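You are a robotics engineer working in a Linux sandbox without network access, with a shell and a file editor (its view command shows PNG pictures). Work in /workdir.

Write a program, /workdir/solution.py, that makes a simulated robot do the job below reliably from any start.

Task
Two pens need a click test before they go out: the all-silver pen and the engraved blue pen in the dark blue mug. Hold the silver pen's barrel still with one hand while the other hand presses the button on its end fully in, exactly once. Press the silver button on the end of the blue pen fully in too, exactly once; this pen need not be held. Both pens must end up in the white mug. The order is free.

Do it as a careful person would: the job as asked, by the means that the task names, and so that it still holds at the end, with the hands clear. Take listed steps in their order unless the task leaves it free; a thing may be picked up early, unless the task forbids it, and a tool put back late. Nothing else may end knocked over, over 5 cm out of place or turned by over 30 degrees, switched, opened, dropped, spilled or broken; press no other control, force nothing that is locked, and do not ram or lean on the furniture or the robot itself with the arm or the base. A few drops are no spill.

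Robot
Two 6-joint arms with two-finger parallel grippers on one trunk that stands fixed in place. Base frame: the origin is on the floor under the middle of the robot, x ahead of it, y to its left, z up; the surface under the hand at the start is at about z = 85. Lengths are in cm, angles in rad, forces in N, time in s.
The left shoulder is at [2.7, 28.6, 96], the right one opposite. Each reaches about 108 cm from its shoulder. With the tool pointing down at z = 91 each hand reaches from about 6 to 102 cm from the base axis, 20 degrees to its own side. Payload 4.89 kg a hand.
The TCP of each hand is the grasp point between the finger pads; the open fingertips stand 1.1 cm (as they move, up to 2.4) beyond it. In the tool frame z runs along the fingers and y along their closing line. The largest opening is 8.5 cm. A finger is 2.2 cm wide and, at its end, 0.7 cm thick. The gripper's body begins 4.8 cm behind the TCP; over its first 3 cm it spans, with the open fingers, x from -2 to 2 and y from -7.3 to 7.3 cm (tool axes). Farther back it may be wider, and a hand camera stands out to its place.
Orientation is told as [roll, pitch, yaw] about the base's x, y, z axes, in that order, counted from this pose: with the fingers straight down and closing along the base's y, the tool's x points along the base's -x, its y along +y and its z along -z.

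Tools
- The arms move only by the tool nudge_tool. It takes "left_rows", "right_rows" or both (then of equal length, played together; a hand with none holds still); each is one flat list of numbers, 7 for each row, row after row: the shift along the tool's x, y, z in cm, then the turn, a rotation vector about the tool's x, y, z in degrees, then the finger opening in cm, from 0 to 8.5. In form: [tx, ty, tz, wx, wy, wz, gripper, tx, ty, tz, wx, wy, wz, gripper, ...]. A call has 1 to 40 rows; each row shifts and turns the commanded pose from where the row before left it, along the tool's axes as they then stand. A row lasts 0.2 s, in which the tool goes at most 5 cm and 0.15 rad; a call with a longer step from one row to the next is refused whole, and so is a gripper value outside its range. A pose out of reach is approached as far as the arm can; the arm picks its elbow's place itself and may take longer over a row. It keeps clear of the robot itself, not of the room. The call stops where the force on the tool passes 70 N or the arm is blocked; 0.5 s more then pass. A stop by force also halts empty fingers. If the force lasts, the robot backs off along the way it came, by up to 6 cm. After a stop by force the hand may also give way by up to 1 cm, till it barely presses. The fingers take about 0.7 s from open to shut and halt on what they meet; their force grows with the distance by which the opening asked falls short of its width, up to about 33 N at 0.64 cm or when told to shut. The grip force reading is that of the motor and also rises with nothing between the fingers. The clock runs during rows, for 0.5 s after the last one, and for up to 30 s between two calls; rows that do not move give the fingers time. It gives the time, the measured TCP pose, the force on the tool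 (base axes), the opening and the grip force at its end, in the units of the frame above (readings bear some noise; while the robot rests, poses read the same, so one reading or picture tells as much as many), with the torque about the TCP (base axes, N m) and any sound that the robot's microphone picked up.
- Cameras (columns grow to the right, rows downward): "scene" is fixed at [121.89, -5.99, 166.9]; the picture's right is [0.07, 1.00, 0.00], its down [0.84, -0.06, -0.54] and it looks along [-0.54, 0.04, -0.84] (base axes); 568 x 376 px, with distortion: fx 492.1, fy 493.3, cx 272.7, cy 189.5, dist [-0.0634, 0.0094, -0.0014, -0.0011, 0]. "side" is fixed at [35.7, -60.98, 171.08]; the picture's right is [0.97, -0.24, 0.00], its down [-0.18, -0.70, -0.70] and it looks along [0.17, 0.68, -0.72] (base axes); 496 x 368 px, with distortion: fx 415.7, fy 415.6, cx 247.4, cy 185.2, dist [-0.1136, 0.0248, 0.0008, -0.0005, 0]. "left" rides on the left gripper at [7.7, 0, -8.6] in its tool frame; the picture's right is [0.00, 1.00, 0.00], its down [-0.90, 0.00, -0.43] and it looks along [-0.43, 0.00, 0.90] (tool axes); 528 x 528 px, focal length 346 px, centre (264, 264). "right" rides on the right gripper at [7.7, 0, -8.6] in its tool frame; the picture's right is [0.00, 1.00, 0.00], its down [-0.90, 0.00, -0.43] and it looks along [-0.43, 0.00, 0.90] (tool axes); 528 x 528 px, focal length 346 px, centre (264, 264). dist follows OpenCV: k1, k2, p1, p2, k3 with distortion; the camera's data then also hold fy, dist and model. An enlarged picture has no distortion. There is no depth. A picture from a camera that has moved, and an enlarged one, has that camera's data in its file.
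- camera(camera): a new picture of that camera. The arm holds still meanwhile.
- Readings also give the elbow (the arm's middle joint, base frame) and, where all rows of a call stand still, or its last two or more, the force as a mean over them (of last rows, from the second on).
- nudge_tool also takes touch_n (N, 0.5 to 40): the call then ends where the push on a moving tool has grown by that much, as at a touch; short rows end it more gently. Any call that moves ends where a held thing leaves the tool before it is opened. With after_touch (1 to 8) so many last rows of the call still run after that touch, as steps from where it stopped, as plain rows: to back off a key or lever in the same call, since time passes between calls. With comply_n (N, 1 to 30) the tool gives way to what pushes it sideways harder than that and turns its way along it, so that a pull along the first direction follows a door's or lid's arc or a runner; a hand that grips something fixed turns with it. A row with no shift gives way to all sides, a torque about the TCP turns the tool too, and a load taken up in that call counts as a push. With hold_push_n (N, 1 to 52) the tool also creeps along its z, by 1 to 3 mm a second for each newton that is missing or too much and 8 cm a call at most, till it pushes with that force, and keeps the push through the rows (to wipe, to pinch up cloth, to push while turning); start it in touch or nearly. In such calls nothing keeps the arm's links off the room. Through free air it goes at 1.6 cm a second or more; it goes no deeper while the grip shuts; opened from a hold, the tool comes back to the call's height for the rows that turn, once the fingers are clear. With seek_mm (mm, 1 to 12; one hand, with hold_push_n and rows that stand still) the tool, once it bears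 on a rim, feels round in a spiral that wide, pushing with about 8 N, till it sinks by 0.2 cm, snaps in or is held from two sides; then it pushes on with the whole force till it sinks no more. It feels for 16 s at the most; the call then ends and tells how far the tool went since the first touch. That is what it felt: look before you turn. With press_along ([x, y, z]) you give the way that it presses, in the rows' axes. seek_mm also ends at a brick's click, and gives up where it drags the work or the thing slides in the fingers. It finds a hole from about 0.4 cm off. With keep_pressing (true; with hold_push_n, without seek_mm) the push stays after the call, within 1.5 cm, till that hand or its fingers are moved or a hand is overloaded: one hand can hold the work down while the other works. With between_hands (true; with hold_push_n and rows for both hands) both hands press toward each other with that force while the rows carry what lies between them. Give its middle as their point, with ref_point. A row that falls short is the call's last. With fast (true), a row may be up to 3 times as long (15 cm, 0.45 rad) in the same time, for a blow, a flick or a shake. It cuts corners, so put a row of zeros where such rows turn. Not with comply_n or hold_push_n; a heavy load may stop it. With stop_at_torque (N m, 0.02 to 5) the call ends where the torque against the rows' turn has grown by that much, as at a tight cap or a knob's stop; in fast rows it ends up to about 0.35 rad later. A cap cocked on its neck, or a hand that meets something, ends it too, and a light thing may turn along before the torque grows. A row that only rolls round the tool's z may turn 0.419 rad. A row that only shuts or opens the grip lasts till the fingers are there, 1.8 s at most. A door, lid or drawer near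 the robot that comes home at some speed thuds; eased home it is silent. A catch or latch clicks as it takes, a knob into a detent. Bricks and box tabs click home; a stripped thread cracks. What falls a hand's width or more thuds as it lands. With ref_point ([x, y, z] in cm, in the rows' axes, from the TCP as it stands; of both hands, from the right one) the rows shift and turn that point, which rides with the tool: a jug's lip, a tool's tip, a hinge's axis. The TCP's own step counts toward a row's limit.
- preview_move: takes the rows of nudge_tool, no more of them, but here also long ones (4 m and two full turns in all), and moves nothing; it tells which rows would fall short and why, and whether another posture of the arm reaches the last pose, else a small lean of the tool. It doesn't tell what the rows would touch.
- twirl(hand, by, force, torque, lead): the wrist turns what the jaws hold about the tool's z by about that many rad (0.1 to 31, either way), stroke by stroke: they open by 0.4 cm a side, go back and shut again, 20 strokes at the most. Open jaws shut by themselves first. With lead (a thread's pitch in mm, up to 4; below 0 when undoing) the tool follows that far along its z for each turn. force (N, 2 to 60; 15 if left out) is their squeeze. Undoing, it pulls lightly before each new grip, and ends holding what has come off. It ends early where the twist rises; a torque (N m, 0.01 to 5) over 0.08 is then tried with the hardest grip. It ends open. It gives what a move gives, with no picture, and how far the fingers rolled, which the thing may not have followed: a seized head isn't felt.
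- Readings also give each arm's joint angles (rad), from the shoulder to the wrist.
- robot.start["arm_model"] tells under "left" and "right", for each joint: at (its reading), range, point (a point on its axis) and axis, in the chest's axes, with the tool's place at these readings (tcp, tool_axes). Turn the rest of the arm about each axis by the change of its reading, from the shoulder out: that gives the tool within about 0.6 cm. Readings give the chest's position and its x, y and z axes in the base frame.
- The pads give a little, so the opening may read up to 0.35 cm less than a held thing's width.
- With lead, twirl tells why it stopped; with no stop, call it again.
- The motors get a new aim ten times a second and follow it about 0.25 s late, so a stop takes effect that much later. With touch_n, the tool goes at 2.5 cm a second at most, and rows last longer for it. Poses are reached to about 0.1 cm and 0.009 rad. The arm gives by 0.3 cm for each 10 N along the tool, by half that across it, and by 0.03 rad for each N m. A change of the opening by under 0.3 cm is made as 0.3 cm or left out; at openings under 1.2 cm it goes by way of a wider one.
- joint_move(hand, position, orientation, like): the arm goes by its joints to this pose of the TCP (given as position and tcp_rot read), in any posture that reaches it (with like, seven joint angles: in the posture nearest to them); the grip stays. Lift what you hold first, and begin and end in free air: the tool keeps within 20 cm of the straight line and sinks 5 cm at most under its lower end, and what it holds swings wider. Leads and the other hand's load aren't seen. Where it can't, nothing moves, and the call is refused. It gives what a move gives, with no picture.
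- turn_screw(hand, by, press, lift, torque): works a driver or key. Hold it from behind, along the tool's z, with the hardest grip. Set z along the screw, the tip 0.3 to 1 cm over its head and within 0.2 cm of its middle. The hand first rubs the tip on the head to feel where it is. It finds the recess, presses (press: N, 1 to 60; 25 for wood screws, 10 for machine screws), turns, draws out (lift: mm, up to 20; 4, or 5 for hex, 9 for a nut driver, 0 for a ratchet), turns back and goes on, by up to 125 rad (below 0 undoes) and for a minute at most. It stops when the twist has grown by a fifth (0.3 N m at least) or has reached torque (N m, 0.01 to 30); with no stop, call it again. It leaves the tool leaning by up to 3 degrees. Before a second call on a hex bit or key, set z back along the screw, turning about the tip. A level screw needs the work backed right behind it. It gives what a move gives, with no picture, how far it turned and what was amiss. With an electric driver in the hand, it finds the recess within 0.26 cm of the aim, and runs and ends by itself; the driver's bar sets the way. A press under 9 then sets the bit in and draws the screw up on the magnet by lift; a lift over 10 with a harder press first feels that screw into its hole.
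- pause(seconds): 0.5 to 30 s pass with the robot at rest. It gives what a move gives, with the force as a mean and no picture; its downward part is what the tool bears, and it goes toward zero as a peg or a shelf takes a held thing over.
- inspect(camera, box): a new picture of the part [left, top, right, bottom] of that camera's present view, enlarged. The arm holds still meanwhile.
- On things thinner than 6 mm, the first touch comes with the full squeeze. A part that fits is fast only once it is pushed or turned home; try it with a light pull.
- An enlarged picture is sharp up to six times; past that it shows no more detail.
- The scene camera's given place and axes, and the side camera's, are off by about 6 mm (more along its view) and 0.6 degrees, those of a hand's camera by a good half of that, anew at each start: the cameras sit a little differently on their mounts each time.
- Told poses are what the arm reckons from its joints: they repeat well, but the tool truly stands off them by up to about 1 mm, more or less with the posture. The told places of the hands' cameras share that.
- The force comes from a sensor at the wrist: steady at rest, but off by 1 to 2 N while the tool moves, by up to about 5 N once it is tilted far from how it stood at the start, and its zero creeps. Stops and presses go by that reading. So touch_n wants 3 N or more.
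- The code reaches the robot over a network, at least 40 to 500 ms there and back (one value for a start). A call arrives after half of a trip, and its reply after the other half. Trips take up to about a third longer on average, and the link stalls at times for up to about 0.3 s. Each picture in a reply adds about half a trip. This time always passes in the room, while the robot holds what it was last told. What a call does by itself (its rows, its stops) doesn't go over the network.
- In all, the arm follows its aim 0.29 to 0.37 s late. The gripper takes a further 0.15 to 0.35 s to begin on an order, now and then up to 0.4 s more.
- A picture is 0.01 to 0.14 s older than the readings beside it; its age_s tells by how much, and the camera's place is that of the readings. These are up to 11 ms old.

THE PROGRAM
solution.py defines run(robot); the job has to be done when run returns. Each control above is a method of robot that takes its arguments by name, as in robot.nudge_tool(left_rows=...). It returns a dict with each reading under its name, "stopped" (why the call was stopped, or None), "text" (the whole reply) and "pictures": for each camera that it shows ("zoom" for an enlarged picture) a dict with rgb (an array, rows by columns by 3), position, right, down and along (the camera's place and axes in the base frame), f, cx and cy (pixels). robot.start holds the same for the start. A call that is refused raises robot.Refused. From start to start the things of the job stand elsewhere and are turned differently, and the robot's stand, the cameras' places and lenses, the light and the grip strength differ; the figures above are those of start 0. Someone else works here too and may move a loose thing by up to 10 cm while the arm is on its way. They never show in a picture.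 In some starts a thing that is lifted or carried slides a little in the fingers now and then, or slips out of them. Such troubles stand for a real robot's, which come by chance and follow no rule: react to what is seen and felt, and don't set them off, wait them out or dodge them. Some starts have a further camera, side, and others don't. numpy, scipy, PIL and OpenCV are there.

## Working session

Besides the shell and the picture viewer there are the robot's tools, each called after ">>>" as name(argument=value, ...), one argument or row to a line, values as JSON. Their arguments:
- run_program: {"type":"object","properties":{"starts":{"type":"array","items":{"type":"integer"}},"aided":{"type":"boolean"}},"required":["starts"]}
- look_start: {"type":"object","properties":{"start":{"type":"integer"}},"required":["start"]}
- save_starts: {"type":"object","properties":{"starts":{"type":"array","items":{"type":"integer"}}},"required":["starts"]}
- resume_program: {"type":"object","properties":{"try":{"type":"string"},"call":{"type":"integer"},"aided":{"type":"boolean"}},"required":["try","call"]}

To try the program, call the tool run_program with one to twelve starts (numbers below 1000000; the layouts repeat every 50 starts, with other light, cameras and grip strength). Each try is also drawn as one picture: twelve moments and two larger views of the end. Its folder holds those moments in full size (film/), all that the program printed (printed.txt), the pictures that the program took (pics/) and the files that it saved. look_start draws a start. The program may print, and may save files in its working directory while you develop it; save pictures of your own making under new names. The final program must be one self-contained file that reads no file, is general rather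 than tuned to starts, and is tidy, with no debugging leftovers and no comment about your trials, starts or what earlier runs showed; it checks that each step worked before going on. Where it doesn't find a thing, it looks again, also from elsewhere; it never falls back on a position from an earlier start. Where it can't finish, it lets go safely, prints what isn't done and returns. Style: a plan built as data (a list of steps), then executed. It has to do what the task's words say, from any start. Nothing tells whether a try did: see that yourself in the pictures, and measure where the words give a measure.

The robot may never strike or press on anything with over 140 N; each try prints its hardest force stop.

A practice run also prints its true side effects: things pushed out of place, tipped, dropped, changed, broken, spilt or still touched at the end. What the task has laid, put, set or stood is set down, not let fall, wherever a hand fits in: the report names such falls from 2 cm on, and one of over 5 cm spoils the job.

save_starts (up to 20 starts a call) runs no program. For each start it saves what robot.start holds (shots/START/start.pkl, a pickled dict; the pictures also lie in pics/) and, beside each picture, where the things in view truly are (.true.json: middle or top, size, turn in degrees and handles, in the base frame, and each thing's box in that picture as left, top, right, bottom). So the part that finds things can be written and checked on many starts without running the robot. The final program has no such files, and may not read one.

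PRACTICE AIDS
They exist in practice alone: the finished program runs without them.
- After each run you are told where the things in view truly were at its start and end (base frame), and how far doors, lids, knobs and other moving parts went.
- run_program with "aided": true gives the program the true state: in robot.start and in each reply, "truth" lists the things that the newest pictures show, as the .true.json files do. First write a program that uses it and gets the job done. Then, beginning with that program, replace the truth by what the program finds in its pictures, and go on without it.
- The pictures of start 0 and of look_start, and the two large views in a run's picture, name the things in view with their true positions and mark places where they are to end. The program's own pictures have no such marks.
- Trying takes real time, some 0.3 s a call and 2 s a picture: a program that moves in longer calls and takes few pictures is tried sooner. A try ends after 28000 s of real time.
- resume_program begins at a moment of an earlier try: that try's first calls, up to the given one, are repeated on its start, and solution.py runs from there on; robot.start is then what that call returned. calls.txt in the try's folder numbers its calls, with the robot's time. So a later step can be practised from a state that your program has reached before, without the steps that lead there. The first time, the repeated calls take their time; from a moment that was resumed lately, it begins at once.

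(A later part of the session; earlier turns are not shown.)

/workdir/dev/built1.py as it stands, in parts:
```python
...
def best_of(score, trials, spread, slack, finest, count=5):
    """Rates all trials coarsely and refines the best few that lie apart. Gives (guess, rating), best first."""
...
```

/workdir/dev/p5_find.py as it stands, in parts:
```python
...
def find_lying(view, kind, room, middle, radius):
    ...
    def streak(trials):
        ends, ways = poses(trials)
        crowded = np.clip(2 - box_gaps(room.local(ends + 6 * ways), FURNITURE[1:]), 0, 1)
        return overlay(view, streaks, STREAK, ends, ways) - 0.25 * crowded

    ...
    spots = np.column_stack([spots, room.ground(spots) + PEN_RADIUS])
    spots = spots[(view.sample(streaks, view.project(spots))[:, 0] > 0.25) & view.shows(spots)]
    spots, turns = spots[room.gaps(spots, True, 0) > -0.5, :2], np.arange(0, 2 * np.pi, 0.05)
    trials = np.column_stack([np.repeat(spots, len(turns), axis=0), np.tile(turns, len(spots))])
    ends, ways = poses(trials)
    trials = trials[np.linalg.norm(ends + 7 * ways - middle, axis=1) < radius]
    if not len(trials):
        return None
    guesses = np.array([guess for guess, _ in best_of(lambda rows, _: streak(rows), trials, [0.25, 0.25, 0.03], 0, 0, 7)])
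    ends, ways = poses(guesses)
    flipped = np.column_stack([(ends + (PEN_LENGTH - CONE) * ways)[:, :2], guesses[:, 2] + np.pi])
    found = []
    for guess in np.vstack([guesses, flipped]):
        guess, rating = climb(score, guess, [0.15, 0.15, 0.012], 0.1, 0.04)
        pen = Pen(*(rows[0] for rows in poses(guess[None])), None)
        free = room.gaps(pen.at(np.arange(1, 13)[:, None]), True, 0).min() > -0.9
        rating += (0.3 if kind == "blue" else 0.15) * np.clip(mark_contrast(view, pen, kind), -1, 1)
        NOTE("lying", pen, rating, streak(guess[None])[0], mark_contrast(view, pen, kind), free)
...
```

```bash
cd /workdir; sed -n 1030,1565p solution.py
```

```text
        best = np.argmax(match([*pair, own], pen_outline(ends, ways, {}), 0.1) - doubt(ends, ways))
        found, rating = refine_pen([*pair, own], Pen(ends[best], ways[best]), {}, 0.12, 0.015, doubt)
        fits.append((found, rating - min(0.2 * apart(found.way, pen.way), 0.1)))
    found, rating = max(fits, key=lambda pair: pair[1])
    return found if rating > HELD_RATING else None


# ---------------------------------------------------------------- the job

# Looks over the bench as (hand, spot in the room's frame, distance, compass angle, dip).
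CELL_LOOKS = [("right", (-1, -25, 0), 30, 10, 75), ("right", (8, -9, 0), 32, 25, 60),
              ("right", (-4, -40, 0), 32, 0, 65), ("right", (-6, -7, 0), 30, 20, 70),
              ("right", (10, -31, 0), 32, 0, 60)]
FRONT_LOOKS = [("right", (-33, -24, 0), 38, 0, 75), ("left", (-33, 0, 0), 38, 0, 75),
               ("right", (-33, -48, 0), 38, 0, 75), ("left", (-33, 22, 0), 40, 0, 75)]
FAR_LOOK = ("right", (6, -12, 4), 42, 25, 45)
# Pairs of looks into a mug as (distance, compass angle, dip), for each hand.
MUG_LOOKS = {"right": [[(24, -10, 55), (21, 45, 33)], [(22, 10, 35), (24, 35, 65)]],
             "left": [[(26, -80, 55), (26, 0, 55)], [(24, -40, 40), (24, -120, 65)]]}
KINDS = ("blue", "silver")
PRESS_FORCE = 8.5
PINCH = np.array([0.0, 0.0, FINGER_TIP - PEN_RADIUS])
JAWS = 2.4
HOVER = 16.0


def rim_of(name, foot):
    return foot + MUGS[name].height * UP


def finger_points(places, axes, *openings):
    """Points (pose, point, xyz) on the fingers' two narrow sides."""
    ys = [side * (opening / 2 + depth) for opening in openings for side in (-1, 1) for depth in (0, FINGER_THICK)]
    points = grid((-FINGER_HALF, FINGER_HALF), ys, np.linspace(-2.5, FINGER_TIP - 0.05, 8))
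    return places[:, None] + np.einsum("nij,bj->nbi", axes, points)


def retreat(places, axes):
    """Where the hand goes after it has let go of a pen in a mug: back, then up."""
    return places - 4 * axes[..., 2] + UP, places - 4.5 * axes[..., 2] + 8 * UP


class Job:
    """The steps of the click test, with what is known of the pens and mugs."""

    def __init__(self, robot):
        self.rig = Rig(robot)
        self.room = self.rig.room
        self.seen = {}          # where each pen was last seen
        self.in_hand = None     # the pen that was taken last
        self.clicked = set()
        self.delivered = set()
        self.counted_at = None  # where the white mug stood at the last look into it

    # ---- looking

    def calibrate(self, hand, picture):
        mount, rating = camera_mount(picture, self.rig.pose(hand)[1], self.rig.width(hand))
        if rating > 0.4:
            self.rig.mount[hand] = mount
        return rating > 0.4

    def survey(self):
        """Calibrates the hand cameras and finds the cell and the white mug."""
        rig, room = self.rig, self.room
        fresh = rig.state is rig.robot.start
        for hand in OTHER:
            if not (fresh and self.calibrate(hand, rig.state["pictures"][hand])):
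                self.calibrate(hand, rig.robot.camera(camera=hand)["pictures"][hand])
        views = [rig.view(hand, picture=rig.state["pictures"][hand] if fresh else None) for hand in OTHER]
        cell = find_cell(views[0]) or find_cell(views[1])
        for hand, target, turn in (("right", (82, 5, BENCH), 25), ("left", (82, 0, BENCH), -5),
                                   ("right", (85, -12, BENCH), 10), ("right", (85, 22, BENCH), 40)):
            if cell is None:
                rig.park(OTHER[hand])
                rig.face(hand, np.array(target, float), 62, turn, 40)
                views.append(rig.view(hand))
                cell = find_cell(views[-1])
        if cell is None:
            raise Trouble("the laser cell is not to be seen")
        room.origin, room.axes = cell
        if not any(self.spot_mug(view, "white") for view in views):
            self.seek_mug("white")

    def spot_mug(self, view, name, near=None):
        """Looks for a mug in one view, round a spot or all over the free bench, and notes where it stands."""
        room = self.room
        if near is None:
            spots = room.world(grid(np.arange(-47, 20, 0.4), np.arange(-66, 30, 0.4), [0]))
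        else:
            spots = near + grid(*[np.arange(-13, 13, 0.4)] * 2, [0])
        spots = spots[box_gaps(room.local(spots + 5 * UP), FURNITURE) > 2]
        foot = find_mug(view, name, spots[:, :2], 0.4 if near is None else 0.26)
        if foot is not None:
            room.mugs[name] = foot
        return foot is not None

    def look_about(self, looks):
        """Gives a view and the spot looked at for each of these looks that a free hand can take."""
        for hand, spot, distance, turn, dip in looks:
            hand = hand if self.rig.held is None else "left"
            try:
                self.rig.park(OTHER[hand])
                self.rig.face(hand, self.room.world(spot), distance, turn, dip)
            except Unreachable:
                continue
            yield self.rig.view(hand), self.room.world(spot)

    def seek_mug(self, name):
        looks = [FAR_LOOK] + CELL_LOOKS + FRONT_LOOKS if name == "blue" else FRONT_LOOKS + [FAR_LOOK]
        if not any(self.spot_mug(view, name) for view, _ in self.look_about(looks)):
            raise Trouble(f"the {name} mug is not to be seen")

    def mug_views(self, name, hand, looks):
        """Close views into a mug, or None where it turns out to have moved."""
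        rig, room, views = self.rig, self.room, []
        if name not in room.mugs:
            self.seek_mug(name)
        rig.park(OTHER[hand])
        for distance, turn, dip in looks:
            before = room.mugs[name]
            rig.face(hand, rim_of(name, before), distance, turn, dip)
            if not self.spot_mug(rig.view(hand), name, before):
                self.seek_mug(name)
                return None
            if apart(room.mugs[name], before) > (1 if views else 5):
                return None
            views.append(rig.close_up(hand, rim_of(name, room.mugs[name]), 7.5))
        return views

    def look_in_mug(self, kinds, name, hand):
        """Notes and gives those of these pens that stand in a mug, seen from further sides if need be."""
        room, pens = self.room, {}
        for looks in MUG_LOOKS[hand]:
            if len(pens) < len(kinds):
                views = self.mug_views(name, hand, looks) or self.mug_views(name, hand, looks)
                if views is None:
                    raise Trouble(f"the {name} mug is not where it seemed")
                room.mugs[name] = refine_mug(views, name, room.mugs[name])
                pens.update(find_standing(views, [kind for kind in kinds if kind not in pens], name, room.mugs))
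        self.seen.update(pens)
        if name == "white":
            self.delivered, self.counted_at = self.delivered - set(kinds) | set(pens), room.mugs[name]
        if pens:
            room.filled.add(name)
        return pens

    def locate(self, kind):
        """Finds a pen that isn't held: where it was last seen or is to be expected, then everywhere else."""
        room, last = self.room, self.seen.get(kind)
        places = CELL_LOOKS + FRONT_LOOKS + ["blue", "white"]
        if last is None:
            places.sort(key=lambda place: place != kind)
        else:
            spot = room.local(last.at(PEN_LENGTH / 2)) * [1, 1, 0]
            feet = {name: room.local(foot) for name, foot in room.mugs.items()}
            places.insert(0, ("right", spot, 30, 10, 75))
            places.sort(key=lambda place: apart(feet.get(place, 99), spot) - 5 if isinstance(place, str)
                        else apart(place[1], spot))
        for place in places:
            if isinstance(place, str):
                pen = self.look_in_mug([kind], place, "right").get(kind)
            else:
                pen = next((find_lying(view, kind, room, spot, 17) for view, spot in self.look_about([place])), None)
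            if pen is not None:
                self.seen[kind] = pen
                return pen
        raise Trouble(f"the {kind} pen is not to be seen")

    def confirm(self, kind, pen):
        """Checks from close by that a pen is still where it was found."""
        view = self.rig.close_up("right", pen.at(2 if pen.mug else 6), 4 if pen.mug else 9)
        if pen.mug:
            better, rating = refine_pen([view], pen, self.room.mugs, 0.15, 0.01,
                                        lambda ends, ways: 0.3 * ((ends - pen.end) ** 2).sum(1))
            pen = pen if rating > 0.22 else None
        else:
            pen = find_lying(view, kind, self.room, pen.at(7), 2)
        if pen is None:
            raise Trouble(f"the {kind} pen has left its place")
        return pen

    def held_views(self, pen):
        """The held pen from the left camera, in place and shifted aside, that shift, and from the right camera."""
        rig = self.rig
        place, axes = rig.pose("right")
        shifts = np.array([side * size * np.cross(axes[:, 1], pen.way) for size in (4, 2.5) for side in (1, -1)])
        shift = shifts[rig.choose("right", place + shifts, [axes] * 4, [0, 0, 2, 2], 0.5)[0]]
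        box = rig.frame("left", pen.at(7) + shift / 2, 12)
        rig.glide("right", place + shift, step=1.0)
        aside, shifted = rig.view("left", box), rig.pose("right")[0]
        rig.glide("right", place, axes, 1.0)
        return [rig.view("left", box), aside, rig.pose("right")[0] - shifted, rig.close_up("right", pen.at(1), 4)]

    def measure_held(self, along, distance):
        """Finds how the pen sits in the right hand, the left camera facing a spot along it from the side."""
        rig = self.rig
        for turn, dip in ((0, 35), (-25, 20), (25, 45)):
            place, axes = rig.pose("right")
            pen, closing = rig.held.moved(place, axes), axes[:, 1] * np.sign(axes[:, 1] @ heading(-50))
            try:
                rig.face("left", pen.at(along), distance, compass(closing) + turn, dip, 4)
                views = self.held_views(pen)
            except Unreachable:
                continue
            place, axes = rig.pose("right")
            pen = find_held(views, pen, place + axes @ PINCH, axes)
            if pen is not None:
                rig.held = pen.seen_from(place, axes)
                return
        raise Trouble("the held pen is not to be seen")

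    # ---- pressing

    def press(self, kind, hand, place, way):
        """Presses a button that the hand meets at the place: inward only, step by step, till it bottoms out."""
        rig = self.rig
        before, push = rig.clicks, 0.0
        try:
            with rig.returning(hand):
                rig.step(hand, 0 * way)
                rest = rig.force(hand)
                rig.line(hand, place - 0.8 * way, step=0.4, touch_n=3)
                while push < PRESS_FORCE and (rig.pose(hand)[0] - place) @ way < 1.8:
                    rig.step(hand, way * (0.2 if push < 2.5 and rig.clicks == before else 0.1))
                    push = (rest - rig.force(hand)) @ way
                rig.glide(hand, place - 4 * way, step=0.6)
        finally:
            if rig.clicks > before:
                self.clicked.add(kind)
        if kind not in self.clicked:
            raise Trouble(f"the {kind} pen has not clicked")

    def click_standing(self, kind, pen):
        """Presses the button of a pen that stands in a mug, with the side or the tips of the shut right fingers."""
        rig = self.rig
        turns, dips = grid(np.arange(-90, 121, 5), np.arange(5, 81, 5)).T
        axes = aim(heading(turns, dips), -pen.way + 0.01 * UP)
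        slant = axes[..., 2] @ pen.way
        tipped = slant > 0.95
        axes[tipped] = aim(axes[tipped, :, 2], UP)
        contacts = np.where(tipped[:, None], FINGER_TIP * UP, [-FINGER_HALF, 0, 1.0])
        places = pen.end - np.einsum("nij,nj->ni", axes, contacts)
        waits = places - 3 * pen.way - 3 * axes[..., 2]
        costs = np.where(tipped, 5 + 40 * (1 - slant), np.where(abs(slant - 0.1) < 0.35, 10 * abs(slant - 0.1), np.inf))
        costs += rig.workable("right", places + 1.2 * pen.way, axes, 0) + rig.workable("right", waits, axes, 4)
        rig.grip("right", 4)
        best = rig.reach("right", waits, axes, costs, 0.3)
        self.confirm(kind, pen)
        rig.grip("right", 0)
        rig.glide("right", places[best] - 2.5 * pen.way, axes[best], 0.8)
        self.press(kind, "right", places[best], pen.way)

    def click_held(self, kind):
        """Holds the pen still in the right hand and presses its button with the left fingertips."""
        rig = self.rig
        rig.park("left")
        xs, ys, zs, turns, dips, rolls = grid((-35, -30), (-12, -4, 4), (21, 26), (-120, -90, -60, -30), (20, 35, 50),
                                              (-60, -30, 0, 30, 60)).T
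        ends, ways = np.column_stack([self.room.origin[0] + xs, ys, BENCH + zs]), heading(turns, dips)
        axes = rolled(aim(ways, -UP), rolls) @ aim(rig.held.way, UP).T
        places = ends - axes @ rig.held.end
        q = inverse("right", places, axes)
        costs = np.min([extra + sum(rig.workable("left", ends - back * ways, aim(ways, side), 0, margin, q)
                                    for back in (FINGER_TIP, FINGER_TIP + 6))
                        for side, margin, extra in ((axes[..., 1], 2.5, 0), (-axes[..., 1], 2.5, 0),
                                                    (axes[..., 2], 1.5, 2))], axis=0)
        rig.reach("right", places, axes, costs + 0.1 * zs + abs(rolls) / 60 + abs(turns + 75) / 40, 2.5)
        self.measure_held(4, 24)
        if abs(rig.held.end[0]) < FINGER_HALF + 0.8 and rig.held.end[2] < FINGER_TIP + 0.8:
            raise Trouble(f"the {kind} pen's button is between the fingers")
        pen = rig.held.moved(*rig.pose("right"))
        axes = aim(pen.way, heading(np.arange(0, 360, 15)) @ aim(pen.way, UP).T)
        places = np.tile(pen.at(-FINGER_TIP), (len(axes), 1))
        rig.grip("left", 0)
        best = rig.reach("left", places - 5 * pen.way, axes, rig.workable("left", places + 1.2 * pen.way, axes, 0))
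        self.press(kind, "left", places[best], pen.way)

    def click(self, kind):
        """Presses a pen's button once: the blue pen's as it stands in its mug, else held in the other hand."""
        if kind in self.clicked:
            return
        if self.rig.held is None:
            pen = self.locate(kind)
            if kind == "blue" and pen.mug:
                self.click_standing(kind, pen)
                return
            self.pick(kind, pen)
        with self.else_regrasp():
            self.click_held(kind)

    # ---- taking

    def neighbours(self, kind, mug):
        return [pen for other, pen in self.seen.items() if other != kind and pen.mug == mug]

    def close_on(self, kind, pen):
        rig = self.rig
        rig.grip("right", 0)
        if not 0.6 < rig.width("right") < 1.7:
            rig.grip("right", JAWS)
            raise Trouble(f"the fingers have missed the {kind} pen")
        rig.held, self.in_hand = pen.seen_from(*rig.pose("right")), kind
        self.delivered.discard(kind)

    def pick_standing(self, kind, pen):
        """Takes a pen by the part of its barrel that stands out of the mug, and draws it out."""
        rig, foot = self.rig, self.room.mugs[pen.mug]
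        turns, dips, depths = grid(np.arange(-90, 121, 5), np.arange(5, 61, 2.5), np.arange(0.25, 2.3, 0.1)).T
        axes = aim(heading(turns, dips), -pen.way + 0.01 * UP)
        places = pen.at(BUTTON + depths[:, None]) - axes @ [-FINGER_HALF, 0, 1.6]
        fingers = finger_points(places, axes, JAWS, 2 * PEN_RADIUS)
        slant = axes[..., 2] @ pen.way
        gaps = [wall_gaps(fingers, pen.mug, foot)] + [other.gaps(fingers) for other in self.neighbours(kind, pen.mug)]
        clear = np.flatnonzero((np.min(gaps, axis=(0, 2)) > 0.1) & (slant > -0.4) & (slant < 0.8))
        some, pitches = np.repeat(clear, 3), np.resize([0, 0.17, 0.35], 3 * len(clear))
        places, axes, costs = places[some], axes[some], (6 * abs(slant - 0.27) - 8 * depths)[some] + 2 * pitches
        waits = places - 3 * pen.way - 3 * axes[..., 2]
        out_axes = axes @ Rotation.from_rotvec(pitches[:, None] * [0, 1, 0]).as_matrix()
        from_tips = np.einsum("nij,nkj,nk->ni", out_axes, axes, places - pen.at(PEN_LENGTH))
        outs = rim_of(pen.mug, foot) + 2.5 * UP + from_tips
        costs += sum(rig.workable("right", *poses, 4) for poses in ((places, axes), (waits, axes), (outs, out_axes)))
        rig.grip("right", 4)
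        best = rig.reach("right", waits, axes, costs, 0.3)
        self.confirm(kind, pen)
        rig.grip("right", JAWS)
        rig.glide("right", places[best] - 2.5 * pen.way, axes[best], 0.8)
        with rig.returning("right"):
            rig.glide("right", places[best] - 0.6 * pen.way, step=0.3, touch_n=4)
            rig.line("right", places[best], step=0.08, touch_n=3)
            self.close_on(kind, pen)
        if not self.neighbours(kind, pen.mug):
            self.room.filled.discard(pen.mug)
        rig.glide("right", outs[best], out_axes[best], 0.8)

    def pick_lying(self, kind, pen):
        """Pinches a lying pen from above, a little below its button, and lifts it."""
        rig = self.rig

        def poses(pen):
            flips, tilts, rolls, spots = grid((1, -1), np.arange(-40, 41, 8), (0, -8, 8),
                                              (2.5, 2.9, 3.4, 4.5, 6, 7.5, 9, 10.5)).T
            leans = np.tan(np.radians([tilts, rolls])).T @ [pen.way, np.cross(UP, pen.way)]
            axes = aim(leans - UP, -flips[:, None] * pen.way)
            corners = np.sign(axes[:, 2:, 0]) * (abs(tilts) > 20)[:, None] * [-0.8, 0, 0]
            places = pen.at(spots[:, None]) - np.einsum("nij,nj->ni", axes, PINCH + corners)
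            places[:, 2] += pen.end[2] - PEN_RADIUS - finger_points(places, axes, JAWS)[..., 2].min(1)
            blocked = self.room.gaps(finger_points(places, axes, JAWS) + 0.2 * UP, True).min(1) < 0
            costs = 3 * (flips < 0) + abs(tilts) / 3 + abs(rolls) / 2 + 2 * abs(spots - 2.9) + 8 * blocked
            return places, axes, costs + rig.workable("right", places, axes, JAWS, 0.5)

        places, axes, costs = poses(pen)
        rig.grip("right", 6)
        best = rig.reach("right", places - 7 * axes[..., 2], axes, costs, 1.0)
        pen = self.seen[kind] = self.confirm(kind, pen)
        place, axes = (rows[best] for rows in poses(pen)[:2])
        if axes[:, 0] @ rig.pose("right")[1][:, 0] < 0.9:
            raise Trouble(f"the {kind} pen lies otherwise than it seemed")
        rig.grip("right", JAWS)
        with rig.returning("right"):
            rig.glide("right", place + 2.5 * UP, axes, 1.0)
            rig.glide("right", place + 0.6 * UP, step=0.3, touch_n=4)
            if not rig.line("right", place - 1.1 * UP, step=0.08, touch_n=4):
                raise Trouble("the fingers have not found the bench")
            rig.line("right", rig.pose("right")[0] + 0.12 * UP)
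            self.close_on(kind, pen)
        rig.glide("right", place + 2.5 * UP, step=0.6)
        rig.glide("right", place - 7 * axes[:, 2], step=0.8)

    def pick(self, kind, pen):
        (self.pick_standing if pen.mug else self.pick_lying)(kind, pen)

    # ---- putting down

    def insertions(self):
        """Poses that stand the held pen in the white mug, the hover poses above them, and their costs."""
        rig, held, foot = self.rig, self.rig.held, self.room.mugs["white"]
        turns, leans, bearings, ahead, aside = grid(np.arange(-90, 106, 15), (6, 12, 18, 24, 29),
                                                    np.arange(-90, 91, 30), (-0.8, 0, 0.8),
                                                    (-2, -1.5, -0.8, 0, 0.8, 1.5, 2)).T
        ways = -heading(turns + bearings, leans - 90)
        tips = (foot + MUGS["white"].bottom * UP + ways * [1, 1, 0] * MUGS["white"].height / 2
                + ahead[:, None] * heading(turns + bearings) + aside[:, None] * heading(turns + bearings + 90))
        axes = aim(ways, heading(turns)) @ aim(held.way, UP).T
        places = tips - axes @ held.at(PEN_LENGTH)
        path = tips[:, None] - np.arange(0, 15, 0.75)[:, None] * ways[:, None]
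        fingers = finger_points(places, axes, JAWS, 2 * PEN_RADIUS)
        walls = np.minimum(wall_gaps(path, "white", foot).min(1) - PEN_RADIUS, wall_gaps(fingers, "white", foot).min(1))
        costs = 6 * np.maximum(1.3 - walls, 0) ** 2 + abs(leans - 17) / 15 + abs(bearings) / 90 + abs(turns - 40) / 60
        for other in self.neighbours(self.in_hand, "white"):
            costs += 6 * np.maximum(1.3 + PEN_RADIUS - other.gaps(path).min(1), 0) ** 2
            costs += 6 * np.maximum(1.8 - other.gaps(fingers).min(1), 0) ** 2
        order = np.argsort(np.where(walls > 0.2, costs, np.inf))[:min(1500, (walls > 0.2).sum())]
        places, axes, ways, costs = places[order], axes[order], ways[order], costs[order]
        hovers = places + ways * HOVER / ways[:, 2:]
        for at in (places, (places + hovers) / 2, *retreat(places, axes)):
            costs += rig.workable("right", at, axes, JAWS, 0.7)
        return places, axes, hovers, costs

    def present(self):
        """Holds the pen upright over the white mug or near it, side on to the left arm."""
        rig = self.rig
        xs, ys, turns, leans = grid((0, -6, 6, -12), (0, 8, 16, -8), np.arange(10, 71, 15), (17, 0, 35, 50)).T
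        axes = aim(-heading(turns, leans - 90), heading(turns)) @ aim(rig.held.way, UP).T
        tips = self.room.mugs["white"] + np.column_stack([xs, ys, np.full(len(xs), HOVER)])
        places = tips - axes @ rig.held.at(PEN_LENGTH)
        costs = np.hypot(xs, ys) / 8 + abs(turns - 40) / 20 + abs(leans - 17) / 15
        costs += np.minimum(*(rig.workable("right", places + shift * heading(turns, leans), axes, 0, 2.0)
                              for shift in (-4.5, 4.5)))
        rig.reach("right", places, axes, costs, 3.0)

    def line_up(self):
        """Brings the held pen over the white mug, both as the left camera sees them. Gives the pose inside."""
        rig, room = self.rig, self.room
        for _ in range(4):
            rig.park("left")
            self.present()
            self.measure_held(12, 32)
            if not self.spot_mug(rig.view("left"), "white", room.mugs["white"]):
                self.seek_mug("white")
            elif self.delivered and apart(room.mugs["white"], self.counted_at) > 1:
                self.look_in_mug(sorted(self.delivered), "white", "left")
            else:
                rig.park("left")
                places, axes, hovers, costs = self.insertions()
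                best = rig.reach("right", hovers, axes, costs)
                return places[best], axes[best]
        raise Trouble("the pen could not be lined up with the white mug")

    def put(self, kind):
        """Stands the pen in the white mug, tip first, and lets go once it rests on the bottom."""
        rig, room = self.rig, self.room
        if rig.held is None and kind not in self.delivered:
            pen = self.locate(kind)
            if pen.mug != "white":
                self.pick(kind, pen)
        if kind in self.delivered:
            return
        with self.else_regrasp():
            place, axes = self.line_up()
        way, foot = axes @ rig.held.way, room.mugs["white"]
        with rig.returning("right"):
            rig.glide("right", place - 1.0 * way, axes, 0.5, touch_n=4)
            rig.face("left", foot + 5 * UP, 30, -80, 35)
            self.spot_mug(rig.view("left"), "white", foot)
            rig.park("left")
            if apart(room.mugs["white"], foot) > 2:
                raise Trouble("the white mug has moved")
            rig.line("right", place + 1.2 * way, step=0.08, touch_n=4)
        self.let_go("white")
        for at in retreat(place, axes):
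            rig.glide("right", at, step=0.7)
        if kind not in self.look_in_mug(sorted(self.delivered | {kind}), "white", "left"):
            raise Trouble(f"the {kind} pen is not to be seen in the white mug")

    def let_go(self, mug=None):
        rig = self.rig
        self.seen[self.in_hand], rig.held = rig.held.moved(*rig.pose("right"))._replace(mug=mug), None
        self.room.filled.add(mug)
        rig.grip("right", JAWS)

    def lay_down(self):
        """Lays the held pen on a free spot of the bench in front of the cell."""
        rig, room, held = self.rig, self.room, self.rig.held
        rig.park("left")
        xs, ys, turns, dips, rolls = grid((-36, -30), np.arange(-48, 1, 8), np.arange(0, 360, 30), (0, 10, 20, 35),
                                          (0, 180)).T
        axes = rolled(aim(heading(turns, dips), UP), rolls) @ aim(held.way, UP).T
        middles = room.world(np.column_stack([xs, ys, PEN_RADIUS + PEN_LENGTH / 2 * np.sin(np.radians(dips))]))
        places = middles - axes @ held.at(PEN_LENGTH / 2)
        crowded = np.min([apart(middles, foot) for foot in room.mugs.values()], axis=0) < 20
        costs = dips / 3 + 20 * crowded + rig.workable("right", places + 0.3 * UP, axes, JAWS, 0.1)
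        place = places[rig.reach("right", places + 14 * UP, axes, costs)]
        rig.line("right", place - 2 * UP, step=0.25, touch_n=4)
        self.let_go()
        rig.line("right", place + 14 * UP)

    @contextmanager
    def else_regrasp(self):
        """Lays the pen down, to be taken anew, where the present hold on it does not serve."""
        try:
            yield
        except Trouble:
            if self.rig.held is not None:
                self.lay_down()
            raise

    # ---- finishing

    def gather(self):
        """Brings back a pen that the last look into the white mug has missed."""
        for kind in sorted(KINDS, key=lambda kind: kind != self.in_hand):
            self.put(kind)
        if self.delivered != set(KINDS):
            raise Trouble("a pen is missing from the white mug")

    def withdraw(self):
        """Takes both hands clear, empty."""
        if self.rig.held is not None:
            self.lay_down()
        for hand in ("right", "left"):
            self.rig.park(hand)

    def attempt(self, words, action, *arguments):
        """Runs a step, again after trouble; tells whether it has worked."""
        for _ in range(TRIES):
            try:
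                action(self, *arguments)
                return True
            except (Trouble, self.rig.robot.Refused) as trouble:
                print(f"Could not {words} this time: {trouble}")
            if self.rig.lost is not None:
                self.seen[self.in_hand], self.rig.lost = self.rig.lost, None
        return False


TRIES = 6
PLAN = [
    ("find the cell and the white mug", Job.survey),
    ("click the blue pen", Job.click, "blue"),
    ("put the blue pen in the white mug", Job.put, "blue"),
    ("click the silver pen", Job.click, "silver"),
    ("put the silver pen in the white mug", Job.put, "silver"),
    ("see that both pens stand in the white mug", Job.gather),
    ("take the hands clear", Job.withdraw),
]


def run(robot):
    job = Job(robot)
    for done, step in enumerate(PLAN):
        if not job.attempt(*step):
            job.attempt(*PLAN[-1])
            print("Not done: " + "; ".join(words for words, *_ in PLAN[done:-1] or PLAN[-1:]))
            return
    print(f"Both pens stand in the white mug; {job.rig.clicks} clicks were heard.")
```

```bash
cd /workdir/dev; cp -r ../dev ../dev_bak4; python - <<'E'
import re
p='p5_find.py'; s=open(p).read()
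old="""    guesses = np.array([guess for guess, _ in best_of(lambda rows, _: streak(rows), trials, [0.25, 0.25, 0.03], 0, 0, 7)])
"""
new="""    coarse = best_of(lambda rows, _: streak(rows), trials, [0.25, 0.25, 0.03], 0, 0, 7)
    guesses = np.array([guess for guess, _ in coarse])
"""
assert old in s
s=s.replace(old,new); open(p,'w').write(s)
E
grep -n "sill" p2_room.py; cat build.py; cat sol_dev.py; cat dbg.py | head -80; ls ../runs | tail -15; grep -n "NOTE(\|LOG(\|TRUTH(" p*.py | wc -l
```

```text
12:    [(-17.5, -58.5, 0), (-13.5, 11.5, 2)],          # sill
import glob,re,subprocess
out=[]
for f in sorted(glob.glob('/workdir/dev/p[0-9]*_*.py')):
    L=[l for l in open(f).read().strip('\n').split('\n') if not re.search(r'\b(NOTE|LOG|TRUTH)\(',l)]
    out.append('\n'.join(L))
s='\n\n\n'.join(out)+'\n'
open('/workdir/solution.py','w').write(s)
compile(s,'solution.py','exec')
for i,l in enumerate(s.split('\n'),1):
    if len(l)>120 or l!=l.rstrip(): print(i,len(l),l)
print(len(s.split('\n')),'lines')
import sys;sys.path.insert(0,'/workdir/dev')
import dbg
def run(robot): dbg.main(robot)
# development harness: logs, saved views, comparison with the truth (aided runs only)
import sys,pickle,glob,traceback,time
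for f in sorted(glob.glob('/workdir/dev/p[0-9]*_*.py')): exec(compile(open(f).read(),f,'exec'))
_L=open('/workdir/dev/load.py').read();exec(_L[_L.index('def fmt'):_L.index('def sview')])
def LOG(s,h):
    r=s.state
    extra=[l for l in r['text'].split('\n') if not l.startswith(('left_','right_','left joints','right joints','chest','clock','stopped'))]
    print('  ',h[0],'t',r['clock'],r[h+'_position'],'F',r[h+'_contact_force'],'op',r[h+'_opening'],r[h+'_finger_force'],(r['stopped'] or '').replace('the force on the tool changed by as much as was asked; the commanded pose now lies on the row\'s line, as far along as the tool got','TOUCH'),extra or '')
_view=Rig.view;_n=[0]
def _v(self,hand,*a,**k):
    v=_view(self,hand,*a,**k);_n[0]+=1
    pickle.dump(dict(png=cv2.imencode('.png',v.rgb.astype(np.uint8))[1],position=v.position,axes=v.axes,f=v.f,centre=v.centre,depth=v.depth[::4,::4].copy(),mugs=dict(self.room.mugs),origin=self.room.origin,pose=self.pose('right'),held=self.held and tuple(self.held)),open(f'v{_n[0]:02d}.pkl','wb'))
    v.n=_n[0]
    print('   VIEW',_n[0],hand,fmt(v.position),fmt(v.axes[2]),'f',round(v.f))
    return v
Rig.view=_v
class Spy:
    def __init__(s,r): s._r=r;s.start=r.start;s.Refused=r.Refused;s.truth=r.start.get('truth')
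    def __getattr__(s,n):
        f=getattr(s._r,n)
        def g(**k):
            o=f(**k)
            if o.get('truth'): s.truth=o['truth']
            return o
        return g
_calls=[]
def _pack(a):
    if isinstance(a,View): return ('view',a.n)
    if isinstance(a,Pen): return ('pen',tuple(a))
    if isinstance(a,list): return [_pack(x) for x in a]
    if isinstance(a,Room): return ('room',dict(origin=a.origin,axes=a.axes,mugs=dict(a.mugs),filled=set(a.filled)))
    if isinstance(a,dict): return dict(a)
    return a
def _wrap(name):
    f=globals()[name]
    def g(*a):
        _calls.append(dict(f=name,a=[_pack(x) for x in a],truth=None));pickle.dump(_calls,open('calls.pkl','wb'))
        return f(*a)
    globals()[name]=g
for _f in('find_held','find_standing','find_lying'): _wrap(_f)
def TRUTH(job,kind,pen):
    rb=job.rig.robot
    if not rb.start.get('truth'): return
    T=[]
    for c in('right','left'):
        T+=rb.camera(camera=c).get('truth') or []
    if _calls and _calls[-1]['truth'] is None and pen is not None: _calls[-1].update(truth=T,kind=kind);pickle.dump(_calls,open('calls.pkl','wb'))
    name={'blue':'engraved ballpoint pen','silver':'blank ballpoint pen'}[kind]
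    B=[t for t in T if t['name']=='pen button']
    if pen is None: print('   TRUTH buttons',[(t['centre'],t['now']) for t in B]);return
    P=[t for t in T if t['name']==name]
    if P:
        t=min(P,key=lambda t:np.linalg.norm(t['centre']-pen.at(7.4)));print('   TRUTH',kind,'centre err',fmt(pen.at(7.4)-t['centre']),end=' ')
    if B:
        t=min(B,key=lambda t:np.linalg.norm(t['centre']-pen.end))
        if np.linalg.norm(t['centre']-pen.end)<4:
            w=unit(t['axis']);e=pen.at(.55)-t['centre'];print('button err',fmt(e),'along',fmt(e@w),'tilt err',fmt(np.degrees(np.arccos(min(1,w@pen.way)))),end='')
    print()
_T=Trouble.__init__;_k=[0];_job=[None]
_J=Job.__init__
def _ji(self,r): _J(self,r);_job[0]=self
Job.__init__=_ji
def _ti(self,*a):
    _T(self,*a);_k[0]+=1;j=_job[0];r=j.rig
    print('   TROUBLE',_k[0],a)
    st={k:v for k,v in r.state.items() if k!='pictures'}
    pickle.dump(dict(state=st,room=dict(r.room.__dict__),rig={k:(_pack(v)) for k,v in r.__dict__.items() if k not in('robot','state','room')},job={k:({a:_pack(b) for a,b in v.items()} if isinstance(v,dict) else v) for k,v in j.__dict__.items() if k not in('rig','room')}),open(f'trouble{_k[0]}.pkl','wb'))
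Trouble.__init__=_ti
def main(robot,fn=None):
    out=sys.stdout;sys.stdout=open('log.txt','w',buffering=1);t=time.process_time()
    try: (fn or run)(Spy(robot))
    except Exception: traceback.print_exc(file=sys.stdout)
    sys.stdout.close();sys.stdout=out
    L=open('log.txt').read().split('\n')
    keep=[l.replace('Could not ','').replace(' this time','')[:130] for l in L if l.startswith(('Not done','Traceback','Could not','Both')) or 'Error' in l]
    print('clicks',sum('heard: click' in l for l in L),'cpu',round(time.process_time()-t),keep)
021_start15
021_start16
021_start17
021_start18
021_start35
022_start12
022_start13
022_start14
022_start15
022_start16
022_start19
022_start2
022_start20
022_start3
022_start35
23
```

```bash
cd /workdir/dev; cat faults.py; cat faults.json; cat t5.py; cat load.py
```

```text
# self-inflicted faults for testing the recovery paths (practice only)
import dbg,json,os
from dbg import *
def install(robot,name):
    done=set()
    what,kind,*arg=name.split(':')
    _send=Rig.send;count=[0]
    def send(self,hand,rows,**o):
        j=dbg._job[0]
        if what=='drop' and 'x' not in done and hand=='right' and self.held is not None and j.in_hand==kind and np.abs(np.array(rows)[:,:6]).sum()>0:
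            count[0]+=np.linalg.norm(np.array(rows)[:,:3],axis=1).sum()*0
            trig=arg[0]
            cum=count[0]+np.cumsum(np.linalg.norm(np.array(rows)[:,:3],axis=1))
            cut=None
            if trig=='opt':
                if o.get('touch_n'): cut=0
            elif trig=='shift':
                if sys._getframe(3).f_code.co_name=='glide' and sys._getframe(4).f_code.co_name=='held_views': cut=0
            elif cum[-1]>=float(trig): cut=int(np.argmax(cum>=float(trig)))+1
            count[0]=cum[-1]
            if cut is not None:
                done.add('x')
                if cut: _send(self,hand,rows[:cut],**o)
                print('FAULT drop',fmt(self.held.moved(*self.pose('right'))))
                self.robot.nudge_tool(right_rows=[0,0,0,0,0,0,2.2]*4)
                return _send(self,hand,[[0]*7]*3)
        return _send(self,hand,rows,**o)
    Rig.send=send
    _loc=Job.locate
    def locate(self,k):
        pen=_loc(self,k)
        n=len([d for d in done if d[0]=='l'])
        if what=='moved' and k==kind:
            done.add(f'l{n}')
            if n==int(arg[2]):
                d=np.array([float(arg[0]),float(arg[1]),0]);pen=self.seen[k]=pen._replace(end=pen.end+d)
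                if pen.mug: self.room.mugs[pen.mug]=self.room.mugs[pen.mug]+d
                print('FAULT moved')
        return pen
    Job.locate=locate
    _close=Job.close_on
    def close_on(self,k,pen):
        _close(self,k,pen)
        if what=='white' and kind in(k,'x') and 'w'+k not in done:
            done.add('w'+k)
            d=np.array([float(arg[0]),float(arg[1]),0]);self.room.mugs['white']=self.room.mugs['white']+d
            if self.counted_at is not None:
                self.counted_at=self.counted_at+d;self.seen['blue']=self.seen['blue']._replace(end=self.seen['blue'].end+d)
            print('FAULT white')
    Job.close_on=close_on
    _pick=Job.pick
    def pick(self,k,pen):
        _pick(self,k,pen)
        if what=='slid' and 's'+k not in done:
            done.add('s'+k)
            h=self.rig.held;R=Rotation.from_rotvec([0,float(arg[0]),0]).as_matrix()
            self.rig.held=Pen(PINCH+R@(h.end-PINCH)+float(arg[1])*(R@h.way),R@h.way);print('FAULT slid')
    Job.pick=pick
def main(robot):
    F=json.load(open('/workdir/dev/faults.json'));name=F.pop(0);json.dump(F,open('/workdir/dev/faults.json','w'))
    print(name,end=' ');install(robot,name);dbg.main(robot)
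[]exec(open('ev.py').read())
from multiprocessing import Pool
STANDING_RATING=0
def one(a):
    run,k,c=a
    views,kind,name,mugs=unpack(c['a'],run)
    N.clear();pens=find_standing(views,['blue','silver','x'],name,mugs)
    o=''
    for kk,p in pens.items():
        if c['truth']: o+=f" {kk} {fmt(err(p,dict(c,kind=kk)))}"
    return f"{run} {k} {kind} {name} {fmt([n[-1] for n in N])} {o}"
with Pool(2) as p:
    for l in p.map(one,list(cases('01[23]*','find_standing'))): print(l)
import pickle,os,sys,json,glob,time
for f in sorted(glob.glob('/workdir/dev/p[0-9]*_*.py')): exec(compile(open(f).read(),f,'exec'))
def start(s): return pickle.load(open(f'/workdir/shots/{s}/start.pkl','rb'))
def truth(s): return json.load(open(f'/workdir/shots/{s}/pics/000_scene.true.json'))['things']
def offs(T):
    p=[t for t in T if t['name']=='narrow hinged door'][0]['pivot']
    return np.array([p[0]-67.2,p[1]+44.8,0])
def posef(r,h): return np.array(r[h+'_position'],float),Rotation.from_euler('xyz',r[h+'_tcp_rot']).as_matrix()@DOWNWARD
def save(p,im): cv2.imwrite(p,np.clip(im,0,255).astype(np.uint8)[...,::-1])
def rect(view,z,x0,x1,y0,y1,res):
    X,Y=np.meshgrid(np.arange(x0,x1,res),np.arange(y0,y1,res));return view.colour(np.dstack([X,Y,0*X+z]))

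def fmt(x):
    if isinstance(x,Pen): return f"Pen({x.end.round(2).tolist()},{x.way.round(3).tolist()},{x.mug})"
    if isinstance(x,np.ndarray): return str(x.round(2).tolist())
    if isinstance(x,(float,np.floating)): return f"{x:.3f}"
    if isinstance(x,(list,tuple)): return '['+','.join(fmt(y) for y in x)+']'
    return str(x)
def NOTE(*a): print(*[fmt(x) for x in a])
def sview(r,h,pic=None,mount=None):
    p,A=posef(r,h)
    if mount is None: mount=camera_mount(r['pictures'][h],A,8.53)[0]
    c,rad=arm_balls(h,np.delete(r[h+'_joint angles'],2),hand_balls(r[h+'_opening']))
    return View(pic or r['pictures'][h],p+A@mount,(c[0],rad))
def draw(v,items,k=1,gamma=.55):
    im=cv2.resize(255*(v.rgb/255)**gamma,None,fx=k,fy=k,interpolation=cv2.INTER_CUBIC)
    for outline,col in items:
        P,T,w,vis=outline(v);vis=np.broadcast_to(vis,P.shape[:2])[0]&v.shows(P[0])
        for x,y in v.project(P[0][vis])*k: cv2.circle(im,(int(x),int(y)),1,col,-1)
    return im
def po(pen,mugs={}): return pen_outline(pen.end[None],pen.way[None],mugs)
def lv(run,n):
    d=pickle.load(open(glob.glob(f'/workdir/runs/{run}*/v{n:02d}.pkl')[0],'rb'))
    v=View(dict(rgb=cv2.imdecode(d['png'],1),right=d['axes'][0],down=d['axes'][1],along=d['axes'][2],f=d['f'],cx=d['centre'][0],cy=d['centre'][1]),d['position'])
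    v.depth=cv2.resize(d['depth'],v.depth.shape[::-1],interpolation=cv2.INTER_NEAREST);v.d=d
    return v
def sheet(run,ns,cols=4,size=330,gamma=.7):
    ims=[]
    for n in ns:
        im=cv2.resize(255*(lv(run,n).rgb/255)**gamma,(size,size),interpolation=cv2.INTER_AREA);cv2.putText(im,str(n),(5,20),0,.7,(255,255,0),2);ims.append(im)
    ims+=[0*ims[0]]*(-len(ims)%cols)
    save('/workdir/v/f.png',np.vstack([np.hstack(ims[i:i+cols]) for i in range(0,len(ims),cols)]))
```

```bash
cd /workdir/dev; sed -i 's/\[(-17.5, -58.5, 0), (-13.5, 11.5, 2)\],          # sill/[(-17.5, -58.5, 0), (-14.3, 11.5, 2)],          # sill/' p2_room.py; grep -n sill p2_room.py; python build.py; python -m pyflakes ../solution.py 2>&1 | head; cp ../solution.py built2.py
```

```text
12:    [(-17.5, -58.5, 0), (-14.3, 11.5, 2)],          # sill
1567 lines
python3.13: No module named pyflakes
```

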